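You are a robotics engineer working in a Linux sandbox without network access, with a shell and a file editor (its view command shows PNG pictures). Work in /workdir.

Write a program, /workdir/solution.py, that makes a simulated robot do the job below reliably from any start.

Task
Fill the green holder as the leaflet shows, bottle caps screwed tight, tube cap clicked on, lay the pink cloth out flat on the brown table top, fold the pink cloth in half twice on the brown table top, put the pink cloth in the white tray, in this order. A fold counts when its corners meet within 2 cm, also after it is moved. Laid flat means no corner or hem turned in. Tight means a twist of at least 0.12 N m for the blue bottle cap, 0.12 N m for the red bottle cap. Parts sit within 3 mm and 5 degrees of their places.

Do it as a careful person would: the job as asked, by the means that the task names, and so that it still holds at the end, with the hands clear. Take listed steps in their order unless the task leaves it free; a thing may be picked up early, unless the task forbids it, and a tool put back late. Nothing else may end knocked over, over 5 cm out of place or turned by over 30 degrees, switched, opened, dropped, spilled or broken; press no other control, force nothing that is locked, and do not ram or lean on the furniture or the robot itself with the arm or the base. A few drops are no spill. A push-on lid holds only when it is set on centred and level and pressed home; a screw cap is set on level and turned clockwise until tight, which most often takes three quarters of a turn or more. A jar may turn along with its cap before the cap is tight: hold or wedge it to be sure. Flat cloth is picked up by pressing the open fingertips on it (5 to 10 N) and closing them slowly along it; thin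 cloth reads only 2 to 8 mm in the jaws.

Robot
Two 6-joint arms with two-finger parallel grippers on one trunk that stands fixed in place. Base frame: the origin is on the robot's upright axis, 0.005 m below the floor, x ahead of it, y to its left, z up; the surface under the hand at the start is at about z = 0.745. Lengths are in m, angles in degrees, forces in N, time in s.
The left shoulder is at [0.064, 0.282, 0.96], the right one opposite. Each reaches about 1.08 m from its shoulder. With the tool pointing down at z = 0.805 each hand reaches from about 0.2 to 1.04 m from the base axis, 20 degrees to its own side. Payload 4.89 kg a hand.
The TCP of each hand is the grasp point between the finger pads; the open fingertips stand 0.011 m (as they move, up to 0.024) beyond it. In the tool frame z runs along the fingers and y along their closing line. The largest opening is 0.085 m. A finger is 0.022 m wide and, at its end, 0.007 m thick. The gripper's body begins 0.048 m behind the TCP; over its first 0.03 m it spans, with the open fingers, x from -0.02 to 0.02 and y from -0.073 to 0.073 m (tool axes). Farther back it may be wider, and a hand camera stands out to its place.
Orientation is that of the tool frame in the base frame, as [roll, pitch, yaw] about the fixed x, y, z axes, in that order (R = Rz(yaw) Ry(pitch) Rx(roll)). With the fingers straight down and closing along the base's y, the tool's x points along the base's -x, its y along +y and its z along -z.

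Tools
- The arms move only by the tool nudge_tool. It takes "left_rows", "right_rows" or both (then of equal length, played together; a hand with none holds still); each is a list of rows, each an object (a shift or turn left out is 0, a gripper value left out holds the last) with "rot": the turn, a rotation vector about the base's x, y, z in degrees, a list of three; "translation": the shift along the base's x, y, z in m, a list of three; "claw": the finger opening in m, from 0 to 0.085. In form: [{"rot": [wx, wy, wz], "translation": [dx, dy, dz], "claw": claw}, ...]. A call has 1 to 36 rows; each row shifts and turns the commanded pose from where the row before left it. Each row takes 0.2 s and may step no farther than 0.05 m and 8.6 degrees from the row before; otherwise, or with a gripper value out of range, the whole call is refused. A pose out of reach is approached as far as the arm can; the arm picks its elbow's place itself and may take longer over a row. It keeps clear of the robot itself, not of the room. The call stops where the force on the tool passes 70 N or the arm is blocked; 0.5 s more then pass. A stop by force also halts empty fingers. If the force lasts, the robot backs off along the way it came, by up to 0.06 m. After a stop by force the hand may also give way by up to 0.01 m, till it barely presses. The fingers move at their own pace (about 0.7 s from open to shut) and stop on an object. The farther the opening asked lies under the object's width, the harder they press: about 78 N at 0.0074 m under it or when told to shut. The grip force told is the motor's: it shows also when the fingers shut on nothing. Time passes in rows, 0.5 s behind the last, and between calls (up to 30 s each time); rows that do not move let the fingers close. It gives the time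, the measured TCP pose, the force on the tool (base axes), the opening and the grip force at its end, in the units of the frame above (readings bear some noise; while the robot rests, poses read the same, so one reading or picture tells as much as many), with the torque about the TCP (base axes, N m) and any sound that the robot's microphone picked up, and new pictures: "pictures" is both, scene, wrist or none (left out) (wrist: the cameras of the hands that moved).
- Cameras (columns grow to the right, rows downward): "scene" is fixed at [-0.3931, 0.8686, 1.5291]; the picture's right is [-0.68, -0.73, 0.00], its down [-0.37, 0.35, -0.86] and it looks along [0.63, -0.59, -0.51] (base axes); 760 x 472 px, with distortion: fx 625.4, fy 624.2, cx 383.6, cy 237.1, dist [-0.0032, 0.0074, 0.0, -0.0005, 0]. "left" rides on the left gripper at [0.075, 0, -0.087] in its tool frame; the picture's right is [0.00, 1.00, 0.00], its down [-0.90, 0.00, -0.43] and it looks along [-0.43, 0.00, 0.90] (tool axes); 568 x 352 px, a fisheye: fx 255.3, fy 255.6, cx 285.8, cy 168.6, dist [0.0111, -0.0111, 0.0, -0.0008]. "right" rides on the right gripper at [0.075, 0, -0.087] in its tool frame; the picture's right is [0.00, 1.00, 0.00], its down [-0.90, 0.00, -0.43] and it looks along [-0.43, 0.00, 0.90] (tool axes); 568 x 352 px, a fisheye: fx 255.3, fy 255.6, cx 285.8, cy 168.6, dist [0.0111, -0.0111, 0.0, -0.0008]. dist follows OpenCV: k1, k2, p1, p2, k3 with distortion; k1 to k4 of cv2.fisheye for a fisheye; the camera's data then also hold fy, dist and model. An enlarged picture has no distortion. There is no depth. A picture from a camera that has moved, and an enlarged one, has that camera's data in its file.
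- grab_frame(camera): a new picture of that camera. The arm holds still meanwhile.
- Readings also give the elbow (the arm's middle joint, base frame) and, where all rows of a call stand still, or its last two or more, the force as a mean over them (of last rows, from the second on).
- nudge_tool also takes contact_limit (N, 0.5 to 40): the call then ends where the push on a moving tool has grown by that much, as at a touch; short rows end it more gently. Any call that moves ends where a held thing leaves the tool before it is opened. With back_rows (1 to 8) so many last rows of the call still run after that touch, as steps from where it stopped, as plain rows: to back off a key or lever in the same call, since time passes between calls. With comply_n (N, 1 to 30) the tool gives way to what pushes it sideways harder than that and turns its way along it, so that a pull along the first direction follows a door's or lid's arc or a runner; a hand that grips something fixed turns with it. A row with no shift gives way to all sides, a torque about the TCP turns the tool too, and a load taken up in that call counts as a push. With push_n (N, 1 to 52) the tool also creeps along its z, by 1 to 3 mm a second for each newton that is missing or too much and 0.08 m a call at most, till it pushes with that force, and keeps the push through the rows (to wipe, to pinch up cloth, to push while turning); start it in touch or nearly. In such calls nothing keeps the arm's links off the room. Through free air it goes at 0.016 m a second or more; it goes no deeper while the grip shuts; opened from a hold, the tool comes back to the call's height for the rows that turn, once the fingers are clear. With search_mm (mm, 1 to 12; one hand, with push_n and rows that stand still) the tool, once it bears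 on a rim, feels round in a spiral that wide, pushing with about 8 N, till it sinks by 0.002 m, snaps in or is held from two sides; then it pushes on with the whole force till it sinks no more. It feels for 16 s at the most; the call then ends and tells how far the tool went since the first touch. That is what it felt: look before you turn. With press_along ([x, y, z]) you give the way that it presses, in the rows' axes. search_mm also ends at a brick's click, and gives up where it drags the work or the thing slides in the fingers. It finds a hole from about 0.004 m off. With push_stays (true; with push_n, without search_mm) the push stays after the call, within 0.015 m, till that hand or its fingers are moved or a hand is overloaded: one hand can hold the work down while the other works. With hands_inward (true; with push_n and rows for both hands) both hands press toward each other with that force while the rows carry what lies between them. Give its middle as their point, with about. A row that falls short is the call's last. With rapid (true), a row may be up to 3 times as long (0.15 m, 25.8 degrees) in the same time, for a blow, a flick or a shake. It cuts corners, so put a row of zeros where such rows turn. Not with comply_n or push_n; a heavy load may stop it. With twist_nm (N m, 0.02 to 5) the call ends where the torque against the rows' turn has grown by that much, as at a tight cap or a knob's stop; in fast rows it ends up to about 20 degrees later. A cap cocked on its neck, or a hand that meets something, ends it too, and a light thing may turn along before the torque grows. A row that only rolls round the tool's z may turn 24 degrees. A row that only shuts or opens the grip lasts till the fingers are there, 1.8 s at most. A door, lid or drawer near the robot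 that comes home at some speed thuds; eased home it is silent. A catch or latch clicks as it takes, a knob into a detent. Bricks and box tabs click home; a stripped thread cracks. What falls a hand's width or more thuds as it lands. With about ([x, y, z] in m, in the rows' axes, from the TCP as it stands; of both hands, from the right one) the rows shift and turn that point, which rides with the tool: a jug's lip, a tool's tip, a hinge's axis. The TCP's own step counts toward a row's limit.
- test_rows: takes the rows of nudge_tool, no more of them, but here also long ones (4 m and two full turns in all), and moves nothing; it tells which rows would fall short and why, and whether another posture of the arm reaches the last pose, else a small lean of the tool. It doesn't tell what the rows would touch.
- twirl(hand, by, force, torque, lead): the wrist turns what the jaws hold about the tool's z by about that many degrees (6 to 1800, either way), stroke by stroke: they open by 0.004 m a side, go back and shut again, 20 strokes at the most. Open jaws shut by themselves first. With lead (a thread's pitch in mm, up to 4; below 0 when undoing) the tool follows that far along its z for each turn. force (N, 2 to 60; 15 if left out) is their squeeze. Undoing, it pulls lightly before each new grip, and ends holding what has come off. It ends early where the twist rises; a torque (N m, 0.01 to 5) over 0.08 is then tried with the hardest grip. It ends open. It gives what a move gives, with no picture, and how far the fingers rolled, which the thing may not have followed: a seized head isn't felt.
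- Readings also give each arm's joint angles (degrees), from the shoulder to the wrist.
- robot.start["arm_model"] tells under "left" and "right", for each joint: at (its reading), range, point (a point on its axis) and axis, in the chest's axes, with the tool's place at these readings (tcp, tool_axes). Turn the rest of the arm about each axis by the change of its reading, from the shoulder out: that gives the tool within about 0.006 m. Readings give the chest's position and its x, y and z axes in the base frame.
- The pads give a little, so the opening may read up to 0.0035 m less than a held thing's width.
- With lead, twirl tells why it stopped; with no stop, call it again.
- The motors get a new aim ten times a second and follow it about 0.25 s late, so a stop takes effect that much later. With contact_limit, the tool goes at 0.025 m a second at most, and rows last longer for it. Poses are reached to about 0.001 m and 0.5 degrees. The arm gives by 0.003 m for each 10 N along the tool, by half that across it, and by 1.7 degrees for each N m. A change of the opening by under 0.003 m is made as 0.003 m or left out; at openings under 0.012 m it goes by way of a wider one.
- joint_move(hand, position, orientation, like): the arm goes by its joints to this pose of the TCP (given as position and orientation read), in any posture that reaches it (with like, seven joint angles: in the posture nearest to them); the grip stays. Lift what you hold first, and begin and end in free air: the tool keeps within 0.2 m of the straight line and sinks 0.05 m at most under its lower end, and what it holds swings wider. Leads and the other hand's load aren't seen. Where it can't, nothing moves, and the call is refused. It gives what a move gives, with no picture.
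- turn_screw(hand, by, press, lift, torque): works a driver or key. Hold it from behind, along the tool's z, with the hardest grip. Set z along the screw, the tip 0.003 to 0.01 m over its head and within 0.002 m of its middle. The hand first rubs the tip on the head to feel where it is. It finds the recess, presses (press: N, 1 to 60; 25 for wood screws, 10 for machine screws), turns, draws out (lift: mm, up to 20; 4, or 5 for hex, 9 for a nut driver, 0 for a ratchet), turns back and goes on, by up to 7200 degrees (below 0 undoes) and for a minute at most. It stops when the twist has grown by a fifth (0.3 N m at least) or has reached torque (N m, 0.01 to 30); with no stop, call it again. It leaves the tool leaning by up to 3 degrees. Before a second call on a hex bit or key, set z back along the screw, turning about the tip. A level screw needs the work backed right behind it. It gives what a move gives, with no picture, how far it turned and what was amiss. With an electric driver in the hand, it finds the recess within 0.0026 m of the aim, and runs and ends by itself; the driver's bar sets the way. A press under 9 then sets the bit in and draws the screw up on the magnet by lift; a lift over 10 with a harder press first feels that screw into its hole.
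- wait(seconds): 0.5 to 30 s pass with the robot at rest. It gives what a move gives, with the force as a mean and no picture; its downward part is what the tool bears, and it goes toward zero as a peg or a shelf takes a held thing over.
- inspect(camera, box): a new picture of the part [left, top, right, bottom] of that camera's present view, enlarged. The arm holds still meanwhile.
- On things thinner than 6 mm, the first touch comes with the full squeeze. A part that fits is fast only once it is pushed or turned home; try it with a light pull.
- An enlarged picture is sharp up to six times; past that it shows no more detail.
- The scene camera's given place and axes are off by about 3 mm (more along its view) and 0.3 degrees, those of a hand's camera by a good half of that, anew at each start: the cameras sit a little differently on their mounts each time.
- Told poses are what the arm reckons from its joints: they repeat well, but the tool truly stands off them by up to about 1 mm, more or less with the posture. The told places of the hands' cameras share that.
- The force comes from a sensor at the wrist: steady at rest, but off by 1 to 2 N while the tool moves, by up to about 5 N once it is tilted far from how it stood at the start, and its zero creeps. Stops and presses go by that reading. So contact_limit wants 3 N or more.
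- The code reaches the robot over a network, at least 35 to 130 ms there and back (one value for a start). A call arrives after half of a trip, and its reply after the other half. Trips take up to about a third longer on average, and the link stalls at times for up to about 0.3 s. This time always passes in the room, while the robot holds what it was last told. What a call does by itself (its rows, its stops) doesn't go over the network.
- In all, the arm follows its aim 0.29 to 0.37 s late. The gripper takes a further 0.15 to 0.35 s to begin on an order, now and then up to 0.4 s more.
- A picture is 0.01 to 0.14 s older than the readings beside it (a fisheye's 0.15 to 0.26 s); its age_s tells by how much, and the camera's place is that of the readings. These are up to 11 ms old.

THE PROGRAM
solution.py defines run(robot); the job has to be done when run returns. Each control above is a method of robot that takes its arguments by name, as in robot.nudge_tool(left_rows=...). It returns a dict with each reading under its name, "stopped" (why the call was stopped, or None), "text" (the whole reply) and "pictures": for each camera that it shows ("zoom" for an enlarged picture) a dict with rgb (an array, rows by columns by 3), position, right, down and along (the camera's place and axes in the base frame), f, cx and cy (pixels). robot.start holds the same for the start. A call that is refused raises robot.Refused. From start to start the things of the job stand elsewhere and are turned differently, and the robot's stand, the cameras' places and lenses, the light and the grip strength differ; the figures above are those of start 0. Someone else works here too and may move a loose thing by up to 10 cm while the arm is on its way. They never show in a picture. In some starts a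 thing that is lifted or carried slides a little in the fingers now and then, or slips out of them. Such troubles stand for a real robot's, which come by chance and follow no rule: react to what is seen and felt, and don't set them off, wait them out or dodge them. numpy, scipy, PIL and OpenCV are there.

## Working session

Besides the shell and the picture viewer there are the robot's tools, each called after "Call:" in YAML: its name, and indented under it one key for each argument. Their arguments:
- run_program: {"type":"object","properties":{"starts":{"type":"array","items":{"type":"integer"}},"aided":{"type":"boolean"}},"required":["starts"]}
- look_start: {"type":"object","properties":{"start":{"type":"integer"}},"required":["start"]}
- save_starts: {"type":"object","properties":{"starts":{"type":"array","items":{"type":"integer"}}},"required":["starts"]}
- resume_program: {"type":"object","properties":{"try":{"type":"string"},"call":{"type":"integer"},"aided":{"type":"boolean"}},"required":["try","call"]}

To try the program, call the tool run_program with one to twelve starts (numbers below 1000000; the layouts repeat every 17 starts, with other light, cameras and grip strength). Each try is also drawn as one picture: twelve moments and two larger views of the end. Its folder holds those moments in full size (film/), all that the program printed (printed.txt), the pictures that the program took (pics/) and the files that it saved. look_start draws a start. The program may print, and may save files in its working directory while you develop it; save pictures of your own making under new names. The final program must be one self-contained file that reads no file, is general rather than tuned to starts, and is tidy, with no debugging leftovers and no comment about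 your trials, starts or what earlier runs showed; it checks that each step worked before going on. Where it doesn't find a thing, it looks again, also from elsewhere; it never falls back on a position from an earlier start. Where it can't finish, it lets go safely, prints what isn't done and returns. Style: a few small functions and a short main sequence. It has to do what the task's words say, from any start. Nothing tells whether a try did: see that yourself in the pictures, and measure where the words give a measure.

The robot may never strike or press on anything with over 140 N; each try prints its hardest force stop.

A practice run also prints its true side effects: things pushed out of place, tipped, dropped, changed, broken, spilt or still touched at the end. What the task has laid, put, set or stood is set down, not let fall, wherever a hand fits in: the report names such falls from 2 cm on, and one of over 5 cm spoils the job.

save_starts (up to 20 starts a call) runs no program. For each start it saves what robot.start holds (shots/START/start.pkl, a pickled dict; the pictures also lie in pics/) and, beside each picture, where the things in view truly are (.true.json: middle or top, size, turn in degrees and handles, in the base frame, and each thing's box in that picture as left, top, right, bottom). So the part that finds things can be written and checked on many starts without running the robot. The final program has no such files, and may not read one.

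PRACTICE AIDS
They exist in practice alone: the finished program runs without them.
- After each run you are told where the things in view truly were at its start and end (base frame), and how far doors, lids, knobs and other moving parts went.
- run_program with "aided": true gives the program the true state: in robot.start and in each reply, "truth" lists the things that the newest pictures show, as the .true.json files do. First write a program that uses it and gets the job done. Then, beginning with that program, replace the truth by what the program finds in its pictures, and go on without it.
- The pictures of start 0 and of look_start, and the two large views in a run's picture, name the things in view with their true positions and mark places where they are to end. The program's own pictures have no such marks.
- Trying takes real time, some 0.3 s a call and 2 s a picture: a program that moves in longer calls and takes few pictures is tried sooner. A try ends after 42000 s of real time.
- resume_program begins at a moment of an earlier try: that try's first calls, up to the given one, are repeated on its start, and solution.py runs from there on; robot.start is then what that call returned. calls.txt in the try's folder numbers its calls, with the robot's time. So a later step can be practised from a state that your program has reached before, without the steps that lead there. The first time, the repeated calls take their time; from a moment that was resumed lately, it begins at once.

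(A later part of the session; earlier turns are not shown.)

```bash
cd /workdir && wc -l src/*.py
```

```text
  234 src/10_motion.py
   99 src/20_vision.py
  144 src/30_fit.py
  256 src/40_scene.py
  424 src/50_kit.py
   97 src/60_cloth.py
  286 src/70_spread.py
  239 src/80_fold.py
   16 src/90_run.py
 1795 total
```

```bash
cd /workdir && cat src/80_fold.py src/90_run.py
```

```text
# ---------------------------------------------------------------- folding the cloth and putting it away

HALF = SIDE / 2
STRIP_OVER, STACK_OVER = 0.011, 0.017
PIN = 0.01
CLOSE = HALF / 2 - 0.02
FOLDED = (FRONT + 0.09, 0.03)
# Where the first crease is laid: facing the tray, with its near end just over the table's edge.
CREASE = Pose([FRONT - STRIP_OVER + HALF - 0.002, -0.035, 0], turn(Z, 90))
# Ways of the fingertips, as (x, z, lean of the wrists toward -x): from the crease, the strip's free end, the tray's middle.
LAYING = ((0.17, 0.15, 12), (0.14, 0.12, 16), (0.03, 0.025, 32), (0, 0.012, 32))
FOLDING = ((0.048, 0.042, 35), (0.019, 0.021, 40))
INTO_TRAY = ((0.09, 0.175, 12), (0.09, 0.149, 12), (0.07, 0.119, 16), (-0.025, 0.031, 32), (-0.055, 0.018, 32))
# The same from the table's edge.
DRAWING = ((0, 0.05, 35), (-0.01, 0.17, 10), (-0.045, 0.3, 0), (-0.035, 0.22, 0), (0.1, 0.13, 0),
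           (0.239, 0.115, 0), (0.18, 0.115, 5), (0.125, 0.085, 12))
LIFTING = ((0.02, 0.05, 35), (0.08, 0.12, 20), (0.11, 0.175, 12))


def tip_at(point, R):
    return Pose(point - R[:, 2] * fingertip(0), R)


def side_by_side(frames, half=CLOSE):
    """Ways for both hands, to either side of frames, with the jaws across x; close together they lean apart."""
    tools = {side: hand_down(Y, 90 * side, -9) if half < 0.08 else hand_down(Y, 90) for side in (1, -1)}
    return {hand: [frame @ tip_at(Y * side * half, tools[side].R) for frame in frames] for hand, side in zip(HANDS, tools)}


def leaning(frame, x, z, lean):
    return frame @ Pose([x, 0, z], turn(Y, -lean))


def both_reach(rig, frame, half=CLOSE):
    return all(rig.arm[hand].reaches(pose) for hand, (pose,) in side_by_side([frame], half).items())


def along(rig, frame, places, half=CLOSE):
    """Frames for hands side by side through places, with the wrists drawn back as far as their reach asks."""
    options = ([leaning(frame, x, z, each) for each in range(lean, 50, 3)] for x, z, lean in places)
    return [next((each for each in leant if both_reach(rig, each, half)), leant[-1]) for leant in options]


def release(rig, scene, opening, *away):
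    """Open both hands, take them off the cloth by way of the given shifts, and park them."""
    rig.grip(HANDS, opening)
    rig.follow({hand: [rig.pose(hand).shifted(by) for by in away] for hand in HANDS}, step=0.015)
    park(rig, scene, *HANDS)


def neat(scene, outline, longest, least):
    """The outline, if no layer sticks out of the rectangle that a fold should leave, and it fills that rectangle."""
    if np.any(outline.box(scene.table)[1] > longest) or outline.open < least:
        raise Trouble("the corners of the folded cloth do not meet")
    return outline


def first_fold(rig, scene, outline):
    """Lift the cloth by its middle line till both halves hang together, and lay them down."""
    left, right = (tips.mean(axis=0) for tips in outline.tips(scene.table).values())
    line, end = Pose((left + right) / 2, turn(Z, heading(left - right) - 90)), scene.table @ CREASE
    half = norm(left - right) / 2 - 0.024
    laying = along(rig, end, LAYING, half)
    turning = [line.shifted(Z * 0.16).toward(laying[0], share) for share in (0, 0.25, 0.5, 0.75)]
    ways = side_by_side([line] + turning + laying, half)
    pinch(rig, scene, gets_through(rig, scene, ways) and ways)
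    draw(rig, ways, slice(1, 6), step=0.02, degrees=6, rest=2)
    draw(rig, ways, slice(6, None), step=0.02)
    release(rig, scene, 0.016, end.R @ (-0.038, 0, 0.003), end.R @ (-0.038, 0, 0.08))
    neat(scene, see_cloth(rig, scene, at=FOLDED), (0.309, 0.157), 0.465)


def pinning(brink, lean, opening):
    """Where leaning jaws are, with their upper fingertip on the cloth just beyond a line."""
    return leaning(brink, PIN, 0.004, lean) @ Pose([-opening / 2, 0, fingertip(opening) - fingertip(0)])


def shut_at_edge(rig, edge, lean, openings):
    """Bring the lower fingers up under the cloth while the upper ones pin it, lift them clear of the table, and shut the jaws."""
    frames = [pinning(edge, lean, each) for each in openings]
    closing = side_by_side([frames[0].shifted(-Z * 0.002)] + frames)
    rig.rows({hand: [{**row, "claw": claw} for row, claw in zip(rows_along(way), openings[1:] + openings[-1:])]
              for hand, way in closing.items()})
    clear = side_by_side([frames[-1].shifted(Z * (openings[-1] * np.sin(np.radians(lean)) + 0.002))])
    for _ in range(3):
        rig.follow(clear)
        if all(norm(rig.pose(hand).p - pose.p) < 0.002 for hand, (pose,) in clear.items()):
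            rig.grip(HANDS, 0)
            return squeeze(rig, HANDS)


def ease_over(rig, scene, brink, onward):
    """Pin all layers with the upper fingers, slide a line of the cloth up to the table's edge, and grip what hangs over."""
    edge = edge_by(scene, brink)
    spans = np.linspace(PIN + max(edge.inv()(brink.p)[0], 0) + 0.01, PIN + 0.004, 5)
    for lean in (45, 40, 35, 30, 25):
        openings = np.minimum(spans / np.cos(np.radians(lean)), OPEN).tolist()
        sliding = [pinning(brink.toward(edge, share), lean, openings[0]) for share in np.linspace(0, 1, 8)]
        ways = side_by_side([sliding[0], sliding[-1]] + onward)
        if openings[0] < OPEN and gets_through(rig, scene, ways):
            touch_down(rig, scene, ways, openings[0])
            rig.rows({hand: [{}] * 3 + rows_along(way) for hand, way in side_by_side(sliding).items()}, push_n=9, press_along=[0, 0, -1])
            return shut_at_edge(rig, edge, lean, openings)
    raise Trouble("the hands cannot bring the cloth to the table's edge")


def take_at_edge(rig, scene, over, thickness, places, beyond=()):
    """Take all layers of the folded cloth by its near end; gives the ways through places from the edge, and beyond."""
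    for attempt in range(3):
        brink = near_end(scene, see_cloth(rig, scene, at=FOLDED)) @ Pose(X * (over + 0.002 * attempt))
        onward = along(rig, edge_by(scene, brink), places) + list(beyond)
        ease_over(rig, scene, brink, onward)
        if all(thickness - 0.0001 * attempt < rig.width(hand) < 0.01 for hand in HANDS):
            return side_by_side(onward)
        release(rig, scene, 0.02, brink.R @ (-0.025, 0, 0.002), brink.R @ (-0.025, 0, 0.08))
    raise Trouble("not all layers of the cloth were caught")


def shove(rig, scene):
    """Push the stack at its spine, which does not shift its layers, till its open end hangs over the table's edge."""
    for _ in range(3):
        outline = see_cloth(rig, scene, at=FOLDED)
        brink = near_end(scene, outline) @ Pose(X * STACK_OVER)
        edge, local = edge_by(scene, brink), brink.inv()(outline.points)
        if edge.inv()(brink([Y * CLOSE, -Y * CLOSE]))[:, 0].max() < 0.003:
            return
        left, right = (local[abs(local[:, 1] - y) < 0.012, 0].max() for y in (CLOSE, -CLOSE))
        behind = Pose([(left + right) / 2, 0, 0.0015], turn(Z, heading([2 * CLOSE, right - left])))
        ways = side_by_side([brink @ behind @ Pose(X * 0.012), edge @ behind])
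        touch_down(rig, scene, gets_through(rig, scene, ways) and ways, 0)
        rig.move_both({hand: way[1:] for hand, way in ways.items()}, step=0.005)
        release(rig, scene, 0, edge.R @ (0.01, 0, 0), edge.R @ (0.01, 0, 0.08))


def near_end(scene, outline):
    """A frame in the middle of the folded cloth's near end, lined up on its corner at the open side."""
    local = scene.table.inv()(outline.points)
    local = local[local[:, 0] < local[:, 0].min() + 0.05]
    left, right = (local[np.argmax(local @ (-1, side, 0))] for side in (1, -1))
    return scene.table @ Pose(at_height(left, 0), turn(Z, heading(left - right) - 90)) @ Pose(-Y * HALF / 2)


def edge_by(scene, frame):
    return scene.table @ Pose([FRONT, scene.table.inv()(frame.p)[1], 0])


def setback(view, corner, inward, sideways):
    """How far inside a corner the innermost layer's edge runs; such an edge shows as a sharp step in brightness."""
    depth, run, slope = np.meshgrid(np.arange(0, 0.04, 0.0005), np.arange(0, 0.03, 0.001), np.linspace(-0.2, 0.2, 9), indexing="ij")
    pixels = view.pixels(corner + (depth + slope * run)[..., None] * inward + (run + 0.012)[..., None] * sideways)
    light = ndimage.map_coordinates(view.light, [pixels[..., 1], pixels[..., 0]], order=1)
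    steps = abs(np.median(light[4:] - light[:-4], axis=1)).max(axis=1)
    return 0.0005 * max(np.flatnonzero(steps > 0.06), default=0)


def check_stack(rig, scene, hand, at, limit):
    """Make sure that the cloth lies folded in four, with the corners at its near end no farther apart than a limit."""
    outline = neat(scene, see_cloth(rig, scene, hand, at=at), (0.165, 0.17), 0.225)
    near = near_end(scene, outline)
    view, local = picture(rig, hand, ring(near.p, 0.1)), near.inv()(outline.points)
    aside = max(0, np.ptp(local[local[:, 0] < 0.03, 1]) - HALF)
    behind = max(setback(view, near([0, side * HALF / 2, 0.006]), near.R[:, 0], -side * near.R[:, 1]) for side in (1, -1))
    if np.hypot(aside, behind) > limit:
        raise Trouble("the corners of the folded cloth do not meet")
    return outline


def second_fold(rig, scene):
    """Lift the strip by its near end, lay its other half down from the table's edge on, and bring the ends together."""
    ways = take_at_edge(rig, scene, STRIP_OVER, 2 * LAYER, DRAWING)
    doubled = min(map(rig.width, HANDS))
    draw(rig, ways, slice(3), step=0.025, degrees=6, rest=2)
    draw(rig, ways, slice(3, None), step=0.018, degrees=5, rest=1)
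    view = picture(rig, "left", ring(edge_by(scene, rig.pose("left"))([0.02, -CLOSE, 0]), 0.12))
    free = near_end(scene, cloth_in(view, scene.z + 0.003))
    draw(rig, side_by_side(along(rig, free, FOLDING)), step=0.014, degrees=5)
    release(rig, scene, 0.016, free.R @ (-0.025, 0, 0.004), free.R @ (-0.025, 0, 0.08))
    return doubled


def find_tray(rig, scene):
    for x, height in ((-0.17, 0.38), (-0.1, 0.5), (-0.22, 0.5)):
        view = look_down(rig, scene, "right", scene.table([x, TRAY_Y + 0.03, 0]), height, height * 0.8)
        for patch in outlines(view.mask("white"), 2000):
            frame, sides = Outline(view.on_plane(patch, scene.z + TRAY_RIM)).box(scene.table)
            if np.all(abs(sides - TRAY) < 0.025):
                return frame
    raise Trouble("the white tray was not found")


def slide_tray(rig, scene, to):
    """Take the tray by its near rim and slide it to a place."""
    hold = tip_at(np.array([0.003 - TRAY / 2, 0, 0.008]), hand_down(Y, -90).R)
    for _ in range(3):
        if norm(scene.tray.p - to.p) < 0.012:
            return
        rig.move("right", (scene.tray @ hold).shifted(Z * 0.05), claw=0.03)
        rig.move("right", scene.tray @ hold, step=0.006, contact_limit=6)
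        rig.grip(["right"], 0.002)
        rig.move("right", to @ hold, step=0.012)
        rig.grip(["right"], 0.03)
        scene.tray = find_tray(rig, scene)


def put_away(rig, scene, doubled):
    """Draw the tray within reach of both hands, lay the stack in it by its open end, and put the tray back."""
    home = scene.tray = find_tray(rig, scene)
    places = [home.toward(scene.table @ Pose([-0.215, -0.21, 0]), share) for share in np.linspace(0, 1, 6)]
    try:
        slide_tray(rig, scene, next((each for each in places if both_reach(rig, leaning(each, 0.095, 0.175, 27))), places[-1]))
        shove(rig, scene)
        ways = take_at_edge(rig, scene, STACK_OVER, doubled + 1.5 * LAYER, LIFTING, along(rig, scene.tray @ Pose(Y * 0.008), INTO_TRAY))
        draw(rig, ways, slice(4), step=0.02, degrees=6, rest=2)
        draw(rig, ways, slice(4, None), step=0.015)
        release(rig, scene, 0.016, scene.tray.R @ (-0.026, 0, 0.01), scene.tray.R @ (-0.03, 0, 0.08))
    finally:
        put_down(rig, scene)
        slide_tray(rig, scene, home)
    outline = check_stack(rig, scene, "right", (-0.18, TRAY_Y), 0.018)
    if abs(scene.tray.inv()(outline.points)[:, :2]).max() > TRAY / 2:
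        raise Trouble("the cloth is not inside the tray")


def fold_away(rig, scene):
    """Spread, fold and put away the cloth; what goes wrong on the way is begun again from the flat cloth."""
    scene.cloth = scene.cloth[:0]
    for _ in range(6):
        outline = spread_cloth(rig, scene)
        try:
            first_fold(rig, scene, outline)
            doubled = second_fold(rig, scene)
            check_stack(rig, scene, "left", FOLDED, 0.018)
            return put_away(rig, scene, doubled)
        except Trouble as trouble:
            print("Trying again:", trouble)
            put_down(rig, scene)
    raise Trouble("the pink cloth does not lie folded in the tray")


# ---------------------------------------------------------------- the job

def run(robot):
    rig, scene = Rig(robot), None
    undone = ["fill the holder", "spread, fold and put away the cloth"]
    try:
        scene = find_scene(rig)
        for step in (fill_holder, fold_away):
            step(rig, scene)
            undone.pop(0)
    except (Trouble, robot.Refused) as trouble:
        print(f"Stopped, because {trouble}. Not done: {'; '.join(undone)}.")
    if scene:
        put_down(rig, scene)
```

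```bash
cd /workdir && cat src/60_cloth.py src/70_spread.py
```

```text
# ---------------------------------------------------------------- the cloth's outline

SIDE = 0.3


@dataclass
class Corner:
    """A pointed place of the outline, with the straight stretches that leave it."""
    index: int
    p: np.ndarray
    inward: np.ndarray
    angle: float
    blunt: float
    runs: tuple

    @property
    def flaw(self):
        return abs(self.angle - 85) / 12 + self.blunt / 0.006 + sum(20 / len(run) for run in self.runs)


class Outline:
    """The cloth's edge as seen from above: anticlockwise points a millimetre apart."""

    def __init__(self, points):
        if np.sum(np.cross(points, np.roll(points, -1, axis=0))[:, 2]) < 0:
            points = points[::-1]
        loop = ndimage.gaussian_filter1d(points, 1.0, axis=0, mode="wrap")
        loop = np.r_[loop, loop[:1]]
        run = np.r_[0, np.cumsum(norm(np.diff(loop, axis=0)))]
        self.points = np.stack([np.interp(np.arange(0, run[-1], 0.001), run, axis) for axis in loop.T], axis=1)
        moments = cv2.moments(np.float32(self.points[:, :2] * 1000))
        self.open = moments["m00"] * 1e-6 / SIDE ** 2
        self.centre = np.r_[np.array([moments["m10"], moments["m01"]]) / moments["m00"] / 1000, points[0, 2]]
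        self.corners = self.find_corners()

    def box(self, table):
        """The frame and the two side lengths of the tightest rectangle round it, turned least from the table's."""
        middle, _, angle = cv2.minAreaRect(np.float32(self.points[:, :2]))
        frame = Pose(at_height(middle, table.p[2]), turn(Z, wrap(angle - heading(table.R[:, 0]), 90)) @ table.R)
        return frame, np.ptp(frame.inv()(self.points), axis=0)[:2]

    def tips(self, table):
        """The four outermost points, as [near, far] pairs for the left and for the right hand."""
        local = self.box(table)[0].inv()(self.points)
        return {hand: np.array([at_height(self.points[np.argmax(local @ (x, y, 0))], table.p[2]) for x in (-1, 1)])
                for hand, y in zip(HANDS, (1, -1))}

    def missing(self, *tips):
        """How much of a square corner's point is missing at the bluntest of some tips."""
        ways = [unit(at_height(tip - self.centre, 0)) for tip in tips]
        ends = [self.points[(self.points - tip) @ way > -0.015] @ np.cross(Z, way) for tip, way in zip(tips, ways)]
        return max(0, max(map(np.ptp, ends)) / 2 - 0.015)

    def find_corners(self):
        ahead, behind = (unit(np.roll(self.points, n, axis=0) - self.points) for n in (-14, 14))
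        bend = 180 - np.degrees(np.arctan2(np.cross(ahead, behind)[:, 2], np.sum(ahead * behind, axis=1))) % 360
        peaks = np.flatnonzero((bend > 40) & (bend == ndimage.maximum_filter1d(bend, 21, mode="wrap")))
        return sorted((self.corner_at(index) for index in peaks), key=lambda corner: corner.flaw)

    def corner_at(self, index):
        legs = [self.points[(index + way * np.arange(320)) % len(self.points)] for way in (1, -1)]
        ways = [unit(leg[18:26].mean(axis=0) - leg[4:12].mean(axis=0)) for leg in legs]
        feet = [leg[4:26].mean(axis=0) for leg in legs]
        along = np.linalg.lstsq(np.c_[ways[0], -ways[1]], feet[1] - feet[0], rcond=None)[0]
        blunt = norm(self.points - feet[0] - along[0] * ways[0]).min()
        point = feet[0] + along[0] * ways[0] if blunt < 0.004 else self.points[index]
        angle = np.degrees(np.arccos(np.clip(ways[0] @ ways[1], -1, 1)))
        return Corner(index, point, unit(ways[0] + ways[1]), angle, blunt, tuple(straight_part(leg) for leg in legs))

    def whole_edges(self):
        """Pairs of square corners, anticlockwise, with a straight side of the cloth between them; the best first."""
        found = []
        for a, b in itertools.permutations([corner for corner in self.corners if 55 < corner.angle < 112], 2):
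            side = np.roll(self.points, -a.index, axis=0)[:(b.index - a.index) % len(self.points)]
            bow, short = norm(np.cross(side - a.p, unit(b.p - a.p))).max(), SIDE - norm(b.p - a.p)
            if bow < 0.025 and -0.02 < short < 0.04:
                found.append((a.flaw + b.flaw + max(short, 0) / 0.015 + bow / 0.01, a, b))
        return [pair for _, *pair in sorted(found, key=lambda each: each[0])]


def straight_part(leg):
    """The start of a stretch of outline, up to its first kink or clear bend."""
    index = np.arange(16, len(leg) - 10)
    before, after = unit(leg[index] - leg[index - 10]), unit(leg[index + 10] - leg[index])
    overall = unit(leg[index] - leg[0])
    ends = (np.sum(before * after, axis=1) < np.cos(np.radians(24))) | (np.sum(overall * after, axis=1) < np.cos(np.radians(32)))
    return leg[:index[ends.argmax()] + 5] if ends.any() else leg


def cloth_in(view, z):
    pink = cv2.morphologyEx(view.mask("pink").astype(np.uint8), cv2.MORPH_OPEN, np.ones((3, 3), np.uint8))
    found = outlines(pink, 400)
    if not found:
        raise Trouble("the pink cloth was not found")
    return Outline(view.on_plane(found[0], z + 0.002))


# ---------------------------------------------------------------- handling the cloth

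FRONT = -0.348
LANE = -0.02
PINCH = 0.04
LAYER = 0.0007
INSET = 0.032
ROUNDS = 30
FLAT = 0.95
BLUNT = 0.007
DIAGONAL = SIDE * 2 ** 0.5
# Ways of the fingertips in the table's frame, as (x, y, z) or (x, z).
TRAILING = ((-0.21, 0.07, 0.43), (-0.205, -0.04, 0.345), (-0.18, -0.35, 0.04))
OVER_EDGE = ((-0.25, 0.31), (FRONT - 0.052, 0.3), (FRONT - 0.042, 0.05), (-0.2, 0.035))
TOWARD_ROBOT = ((-0.12, 0.32), (0.0, 0.31), (-0.02, 0.25), (-0.26, 0.04), (FRONT + 0.038, 0.004))


def at_least(pose, z):
    return pose.shifted(Z * max(0, z - pose.p[2]))


def apart(poses, by, up):
    """The hands' poses, lifted and drawn away from each other."""
    middle = np.mean([pose.p for pose in poses.values()], axis=0)
    return {hand: pose.shifted(unit(at_height(pose.p - middle, 0)) * by + Z * up) for hand, pose in poses.items()}


def park(rig, scene, *hands):
    aside = {"left": 0.36, "right": -0.36}
    clear = apart({hand: at_least(rig.pose(hand), scene.z + 0.17) for hand in HANDS}, 0.06, 0)
    rig.move_both({hand: (clear[hand], hand_down(scene.table([-0.33, aside[hand], 0.25]), 180)) for hand in hands})


def look_down(rig, scene, hand, target, height, radius):
    rig.move(hand, at_least(rig.pose(hand), scene.z + 0.12), viewpoint(rig.arm[hand], target, height), claw=OPEN, rest=1)
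    return picture(rig, hand, ring(target, radius))


def see_cloth(rig, scene, hand="left", whole=True, at=(-0.16, LANE)):
    """The cloth's outline from above; from higher up if it does not show."""
    view = look_down(rig, scene, hand, scene.table([*at, 0]), 0.38, 0.25)
    with contextlib.suppress(Trouble):
        outline = cloth_in(view, scene.z)
        if not whole or view.holds(view.pixels(outline.points)).all():
            return outline
    return cloth_in(look_down(rig, scene, hand, scene.table([*at, 0]), 0.5, 0.45), scene.z)


def stance(rig, scene, hand, point, side):
    """The most upright pose with the fingertips at a point and the camera to a side, and what it costs."""
    for lean in (0, 10, -10, 20, -20, 30, -30, 40, -40):
        pose = hand_down(point, side, lean)
        pose = pose.shifted(0.009 * abs(np.sin(np.radians(lean))) * Z - pose.R[:, 2] * fingertip(0))
        if rig.arm[hand].reaches(pose) and all(scene.clearance(pose(hand_points(each))) > 0.005 for each in (PINCH, 0)):
            return pose, abs(lean) + abs(rig.arm[hand].roll(pose)) / 20
    return None, np.inf


def courses(rig, scene, marks):
    """Poses for the hands through marks {hand: (fingertip point, heading of the pinched ridge)}; None if there are none."""
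    options = {hand: [] for hand in marks[0]}
    for hand, flip in itertools.product(options, (0, 180)):
        poses, costs = zip(*(stance(rig, scene, hand, mark[hand][0], mark[hand][1] + flip) for mark in marks))
        if np.isfinite(sum(costs)):
            rolls = [rig.arm[hand].roll(pose) for pose in (rig.pose(hand),) * holds_cloth(rig, hand) + poses]
            options[hand] += [(np.mean(costs), poses)] * bool(np.all(abs(np.diff(rolls)) < 160))
    for choice in sorted(itertools.product(*options.values()), key=lambda choice: sum(cost for cost, _ in choice)):
        ways = {hand: poses for hand, (_, poses) in zip(options, choice)}
        if gets_through(rig, scene, ways):
            return ways
    return None


def approach(rig, scene, ways):
    """The stops by which the empty hands come to hover where their ways begin: they line up before they close in."""
    poses = {hand: way[0] for hand, way in ways.items()}
    return {hand: (rig.pose(hand),) * 4 if holds_cloth(rig, hand) else
            (at_least(rig.pose(hand), scene.z + 0.12), rig.arm[hand].within_reach(wide), pose.shifted(Z * 0.08), pose.shifted(Z * 0.03))
            for (hand, pose), wide in zip(poses.items(), apart(poses, max(0, 0.11 - spacing(poses) / 2), 0.13).values())}


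def spacing(poses):
    return norm(np.ptp([pose.p for pose in poses.values()], axis=0))


def gets_through(rig, scene, ways):
    return rig.can_move({hand: (*stops, *ways[hand]) for hand, stops in approach(rig, scene, ways).items()})


def holds_cloth(rig, *hands):
    return all(LAYER < rig.width(hand) < 0.014 for hand in hands)


def touch_down(rig, scene, ways, opening):
    """Bring the empty hands down to where their ways begin; tells which hands these are."""
    if not ways:
        raise Trouble("the hands cannot get at the cloth")
    poses = {hand: way[0] for hand, way in ways.items() if not holds_cloth(rig, hand)}
    if rig.move_both({hand: stops for hand, stops in approach(rig, scene, ways).items() if hand in poses}, claw=opening):
        raise Trouble("the hands were stopped on their way to the cloth")
    rig.follow({hand: [pose.shifted(Z * 0.001)] for hand, pose in poses.items()}, step=0.005, contact_limit=8)
    return list(poses)


def squeeze(rig, hands):
    """Ease and shut again those jaws that have stalled short of their full force."""
    for _ in range(3):
        weak = [hand for hand in hands if rig.reading[hand + "_grip_force"] < 0.7 * rig.strength]
        if weak:
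            rig.rows({hand: [{"claw": max(0.0035, rig.width(hand) + 0.001)}, {"claw": 0.0}] for hand in weak})


def pinch(rig, scene, ways, inward=None):
    """Press the open fingertips on the cloth, shut them along it and lift it a little; a hand that misses goes inward."""
    for _ in range(3 if inward else 1):
        hands = touch_down(rig, scene, ways, PINCH)
        closing = [{}] * 3 + [{"claw": PINCH * share} for share in (3 / 4, 2 / 4, 1 / 4, 0)] + [{}] * 3
        rig.rows({hand: closing for hand in hands}, push_n=7)
        squeeze(rig, hands)
        rig.follow({hand: [rig.pose(hand).shifted(Z * 0.015)] for hand in hands}, step=0.01, claw=0)
        thin = [hand for hand in hands if rig.width(hand) < 2 * LAYER]
        if not thin:
            return
        rig.grip(thin, PINCH)
        ways = inward and {hand: [way[0].shifted(inward[hand] * 0.01), *way[1:]] for hand, way in ways.items()}
    raise Trouble("the cloth was not caught")


def draw(rig, ways, part=slice(None), **options):
    """Take the pinched cloth along a part of the ways."""
    stopped = rig.move_both({hand: way[part] for hand, way in ways.items()}, **options)
    if not holds_cloth(rig, *ways):
        raise Trouble("the cloth has slipped out")
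    if stopped and "contact_limit" not in options:
        raise Trouble("the hands were stopped: " + stopped)


def smooth_off(rig, scene, *hands):
    """Open the fingers while they press on the cloth, so that they spread the pinched ridge again."""
    rig.rows({hand: [{}] * 2 + [{"claw": (PINCH + 0.005) * share} for share in (1 / 3, 2 / 3, 1)] for hand in hands}, push_n=5)
    rig.follow({hand: [at_least(rig.pose(hand), scene.z + 0.09)] for hand in hands}, step=0.02)


def put_down(rig, scene):
    """Trail what a hand still holds of the cloth onto the free part of the table, and take the hands away."""
    for last, hand in enumerate(sorted(HANDS, key=lambda hand: holds_cloth(rig, hand))):
        if last and holds_cloth(rig, hand):
            way = [hand_down(scene.table(place), 180) for place in ((-0.21, 0.14, 0.36), (-0.19, -0.17, 0.045))]
            rig.move(hand, at_least(rig.pose(hand), scene.z + 0.15), *way, step=0.03)
        rig.grip([hand], PINCH)
        park(rig, scene, hand)


def abreast(scene, x, y, z, span, ridges, yaw=0.0):
    """A mark for both hands side by side, at a place in the table's frame."""
    frame = scene.table @ Pose([x, y, z], turn(Z, yaw))
    return {hand: (frame(Y * sign * span / 2), heading(frame.R[:, 0]) - sign * ridges) for hand, sign in zip(HANDS, (1, -1))}


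def laying_marks(scene, grasp, ridges, places, span, y):
    """From a grasp up to the first place with the cloth slack, and then through all places with the hands a span apart."""
    left, right = (scene.table.inv()(grasp[hand][0]) for hand in HANDS)
    slack, (x, z) = min(norm(left - right), span) - 0.035, places[0]
    halfway = abreast(scene, *((left + right)[:2] / 4 + (x / 2, y / 2)), 0.17, slack, ridges, wrap(heading(left - right) - 90) / 2)
    return [grasp, halfway, abreast(scene, x, y, z, slack, ridges)] + [abreast(scene, x, y, z, span, ridges) for x, z in places]


def lay_out(rig, scene, grasp, ridges, places, span, y=LANE):
    """Lift the cloth by two points, pull it taut between them and draw it through places onto the table."""
    for twists in sorted(itertools.product(*([0] if holds_cloth(rig, hand) else [0, 30, -30, 60, -60] for hand in HANDS)), key=norm):
        twisted = {hand: (grasp[hand][0], grasp[hand][1] + twist) for hand, twist in zip(HANDS, twists)}
        ways = courses(rig, scene, laying_marks(scene, twisted, ridges, places, span, y))
        if ways:
            break
    pinch(rig, scene, ways, {hand: level(ridge) for hand, (_, ridge) in grasp.items()})
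    draw(rig, ways, slice(1, 3))
    draw(rig, ways, slice(3, 4), step=0.004, contact_limit=4)
    short = {hand: rig.pose(hand).p - way[3].p + unit(way[2].p - way[3].p) * 0.001 for hand, way in ways.items()}
    draw(rig, {hand: [pose.shifted(short[hand]) for pose in way] for hand, way in ways.items()}, slice(4, None), step=0.03)


def at_corner(corner):
    return corner.p + corner.inward * INSET, heading(corner.inward)


def lay_by_edge(rig, scene, a, b):
    """Lay the cloth out by the corners of one side: up over the table's edge, or toward the robot."""
    if unit(b.p - a.p) @ scene.table.R[:, 1] > -0.3:
        lay_out(rig, scene, {"left": at_corner(b), "right": at_corner(a)}, 135, OVER_EDGE + ((-0.045, 0.004),), SIDE - 0.015)
    else:
        lay_out(rig, scene, {"left": at_corner(a), "right": at_corner(b)}, 45, TOWARD_ROBOT, SIDE - 0.015)
    smooth_off(rig, scene, *HANDS)


def held_point(rig, scene):
    return rig.pose("right")(Z * fingertip(0)), heading(scene.table.R[:, 1])


def trail(rig, scene, corners):
    """Hang the cloth from the right hand by one of some corners and trail it sideways onto the table; gives its far tip."""
    park(rig, scene, "left")
    along, ways = heading(scene.table.R[:, 1]), None
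    for corner in corners:
        point, ridge = at_corner(corner)
        marks = [(point, ridge), (at_height(point, scene.z + 0.15), along + wrap(ridge - along) / 2)]
        ways = courses(rig, scene, [{"right": mark} for mark in marks + [(scene.table(place), along) for place in TRAILING]])
        if ways:
            break
    pinch(rig, scene, ways, ways and {"right": corner.inward})
    draw(rig, ways, slice(1, 3), rest=3)
    draw(rig, ways, slice(3, None), step=0.03)
    return max(see_cloth(rig, scene, whole=False).corners, key=lambda corner: norm(corner.p - held_point(rig, scene)[0]))


def trail_by_corner(rig, scene, corners):
    """Trail the cloth, again and again by the tip that hung lowest, till its length shows that a corner is held."""
    for _ in range(4):
        tip = trail(rig, scene, corners)
        if norm(tip.p - held_point(rig, scene)[0]) > 0.265:
            return tip
        put_down(rig, scene)
        corners = sorted(see_cloth(rig, scene).corners, key=lambda corner: -corner.p @ scene.table.R[:, 1])
    raise Trouble("no corner of the cloth was caught")


def shake_out(rig, scene, outline):
    """Keep one corner in the right hand, and find the next one by way of a smooth triangle."""
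    run = max(trail_by_corner(rig, scene, outline.corners).runs, key=len)
    point = run[min(len(run) - 15, 60)]
    inward = unit(at_height(held_point(rig, scene)[0] - point, 0))
    grasp = {"left": (point + inward * INSET, heading(inward)), "right": held_point(rig, scene)}
    lay_out(rig, scene, grasp, 90, OVER_EDGE + ((-0.06, 0.035),), 0.38, LANE - 0.05)
    smooth_off(rig, scene, "left")
    held = held_point(rig, scene)
    misplaced = lambda corner: max(0.04, abs(norm(corner.p - held[0]) - (SIDE - INSET))) * 2 + corner.p @ scene.table.R[:, 0]
    corner = min(see_cloth(rig, scene, whole=False).corners, key=lambda corner: misplaced(corner) + 0.01 * corner.flaw)
    lay_out(rig, scene, {"left": at_corner(corner), "right": held}, 45, TOWARD_ROBOT, SIDE - 0.015)
    smooth_off(rig, scene, *HANDS)


def diagonals(tips):
    """Both diagonals as (left end, right end), the shorter one first."""
    return sorted(zip(tips["left"], tips["right"][::-1]), key=lambda ends: norm(ends[0] - ends[1]))


def stretch(rig, scene, outline, left, right):
    """Draw two opposite corners apart under the shut fingertips, which squares the cloth, and stroke their points flat."""
    outward = {"left": unit(left - right), "right": unit(right - left)}
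    spots = {hand: end - outward[hand] * 0.024 for hand, end in zip(HANDS, (left, right))}
    touch_down(rig, scene, courses(rig, scene, [{hand: (spot, heading(spot - rig.arm[hand].base)) for hand, spot in spots.items()}]), 0)
    each = (DIAGONAL + 0.004 - norm(left - right)) / 2
    rig.rows({hand: [{}] * 2 + [{"translation": (outward[hand] * each / 4).tolist()}] * 4 for hand in HANDS},
             push_n=5, press_along=[0, 0, -1])
    for hand, end in zip(HANDS, (left, right)):
        stroke = [Z * 0.003] + [outward[hand] * (0.018 + outline.missing(end)) / 3] * 3 + [Z * -0.003]
        rig.rows({hand: [{"translation": shift.tolist()} for shift in stroke]})
    rig.follow({hand: [at_least(rig.pose(hand), scene.z + 0.09)] for hand in HANDS}, step=0.02)


def spread_cloth(rig, scene):
    """Lay the cloth out till its whole square shows; a point that stays bent through two layings is stroked out."""
    reached, bent = 0.0, 0
    for attempt in range(ROUNDS):
        park(rig, scene, "right")
        outline = see_cloth(rig, scene)
        edges = outline.whole_edges() if outline.open > min(reached + 0.05, 0.75) else []
        short, long = diagonals(outline.tips(scene.table))
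        skew, missing = norm(np.subtract(*long)) - norm(np.subtract(*short)), outline.missing(*short, *long)
        square = len(edges) >= 4 and outline.open > 0.84 and missing < BLUNT
        if square and outline.open > FLAT - 0.0015 * attempt and skew < 0.007 + 0.0003 * attempt:
            return outline
        reached = outline.open if edges else 0.0
        bent = bent % 2 + 1 if outline.open > 0.84 and BLUNT <= missing < 0.02 else 0
        try:
            if square or bent == 2:
                stretch(rig, scene, outline, *(short if square or outline.missing(*short) >= BLUNT else long))
            elif edges:
                lay_by_edge(rig, scene, *edges[0])
            else:
                shake_out(rig, scene, outline)
        except Trouble as trouble:
            print("Trying again:", trouble)
            put_down(rig, scene)
    raise Trouble("the pink cloth does not lie flat")
```

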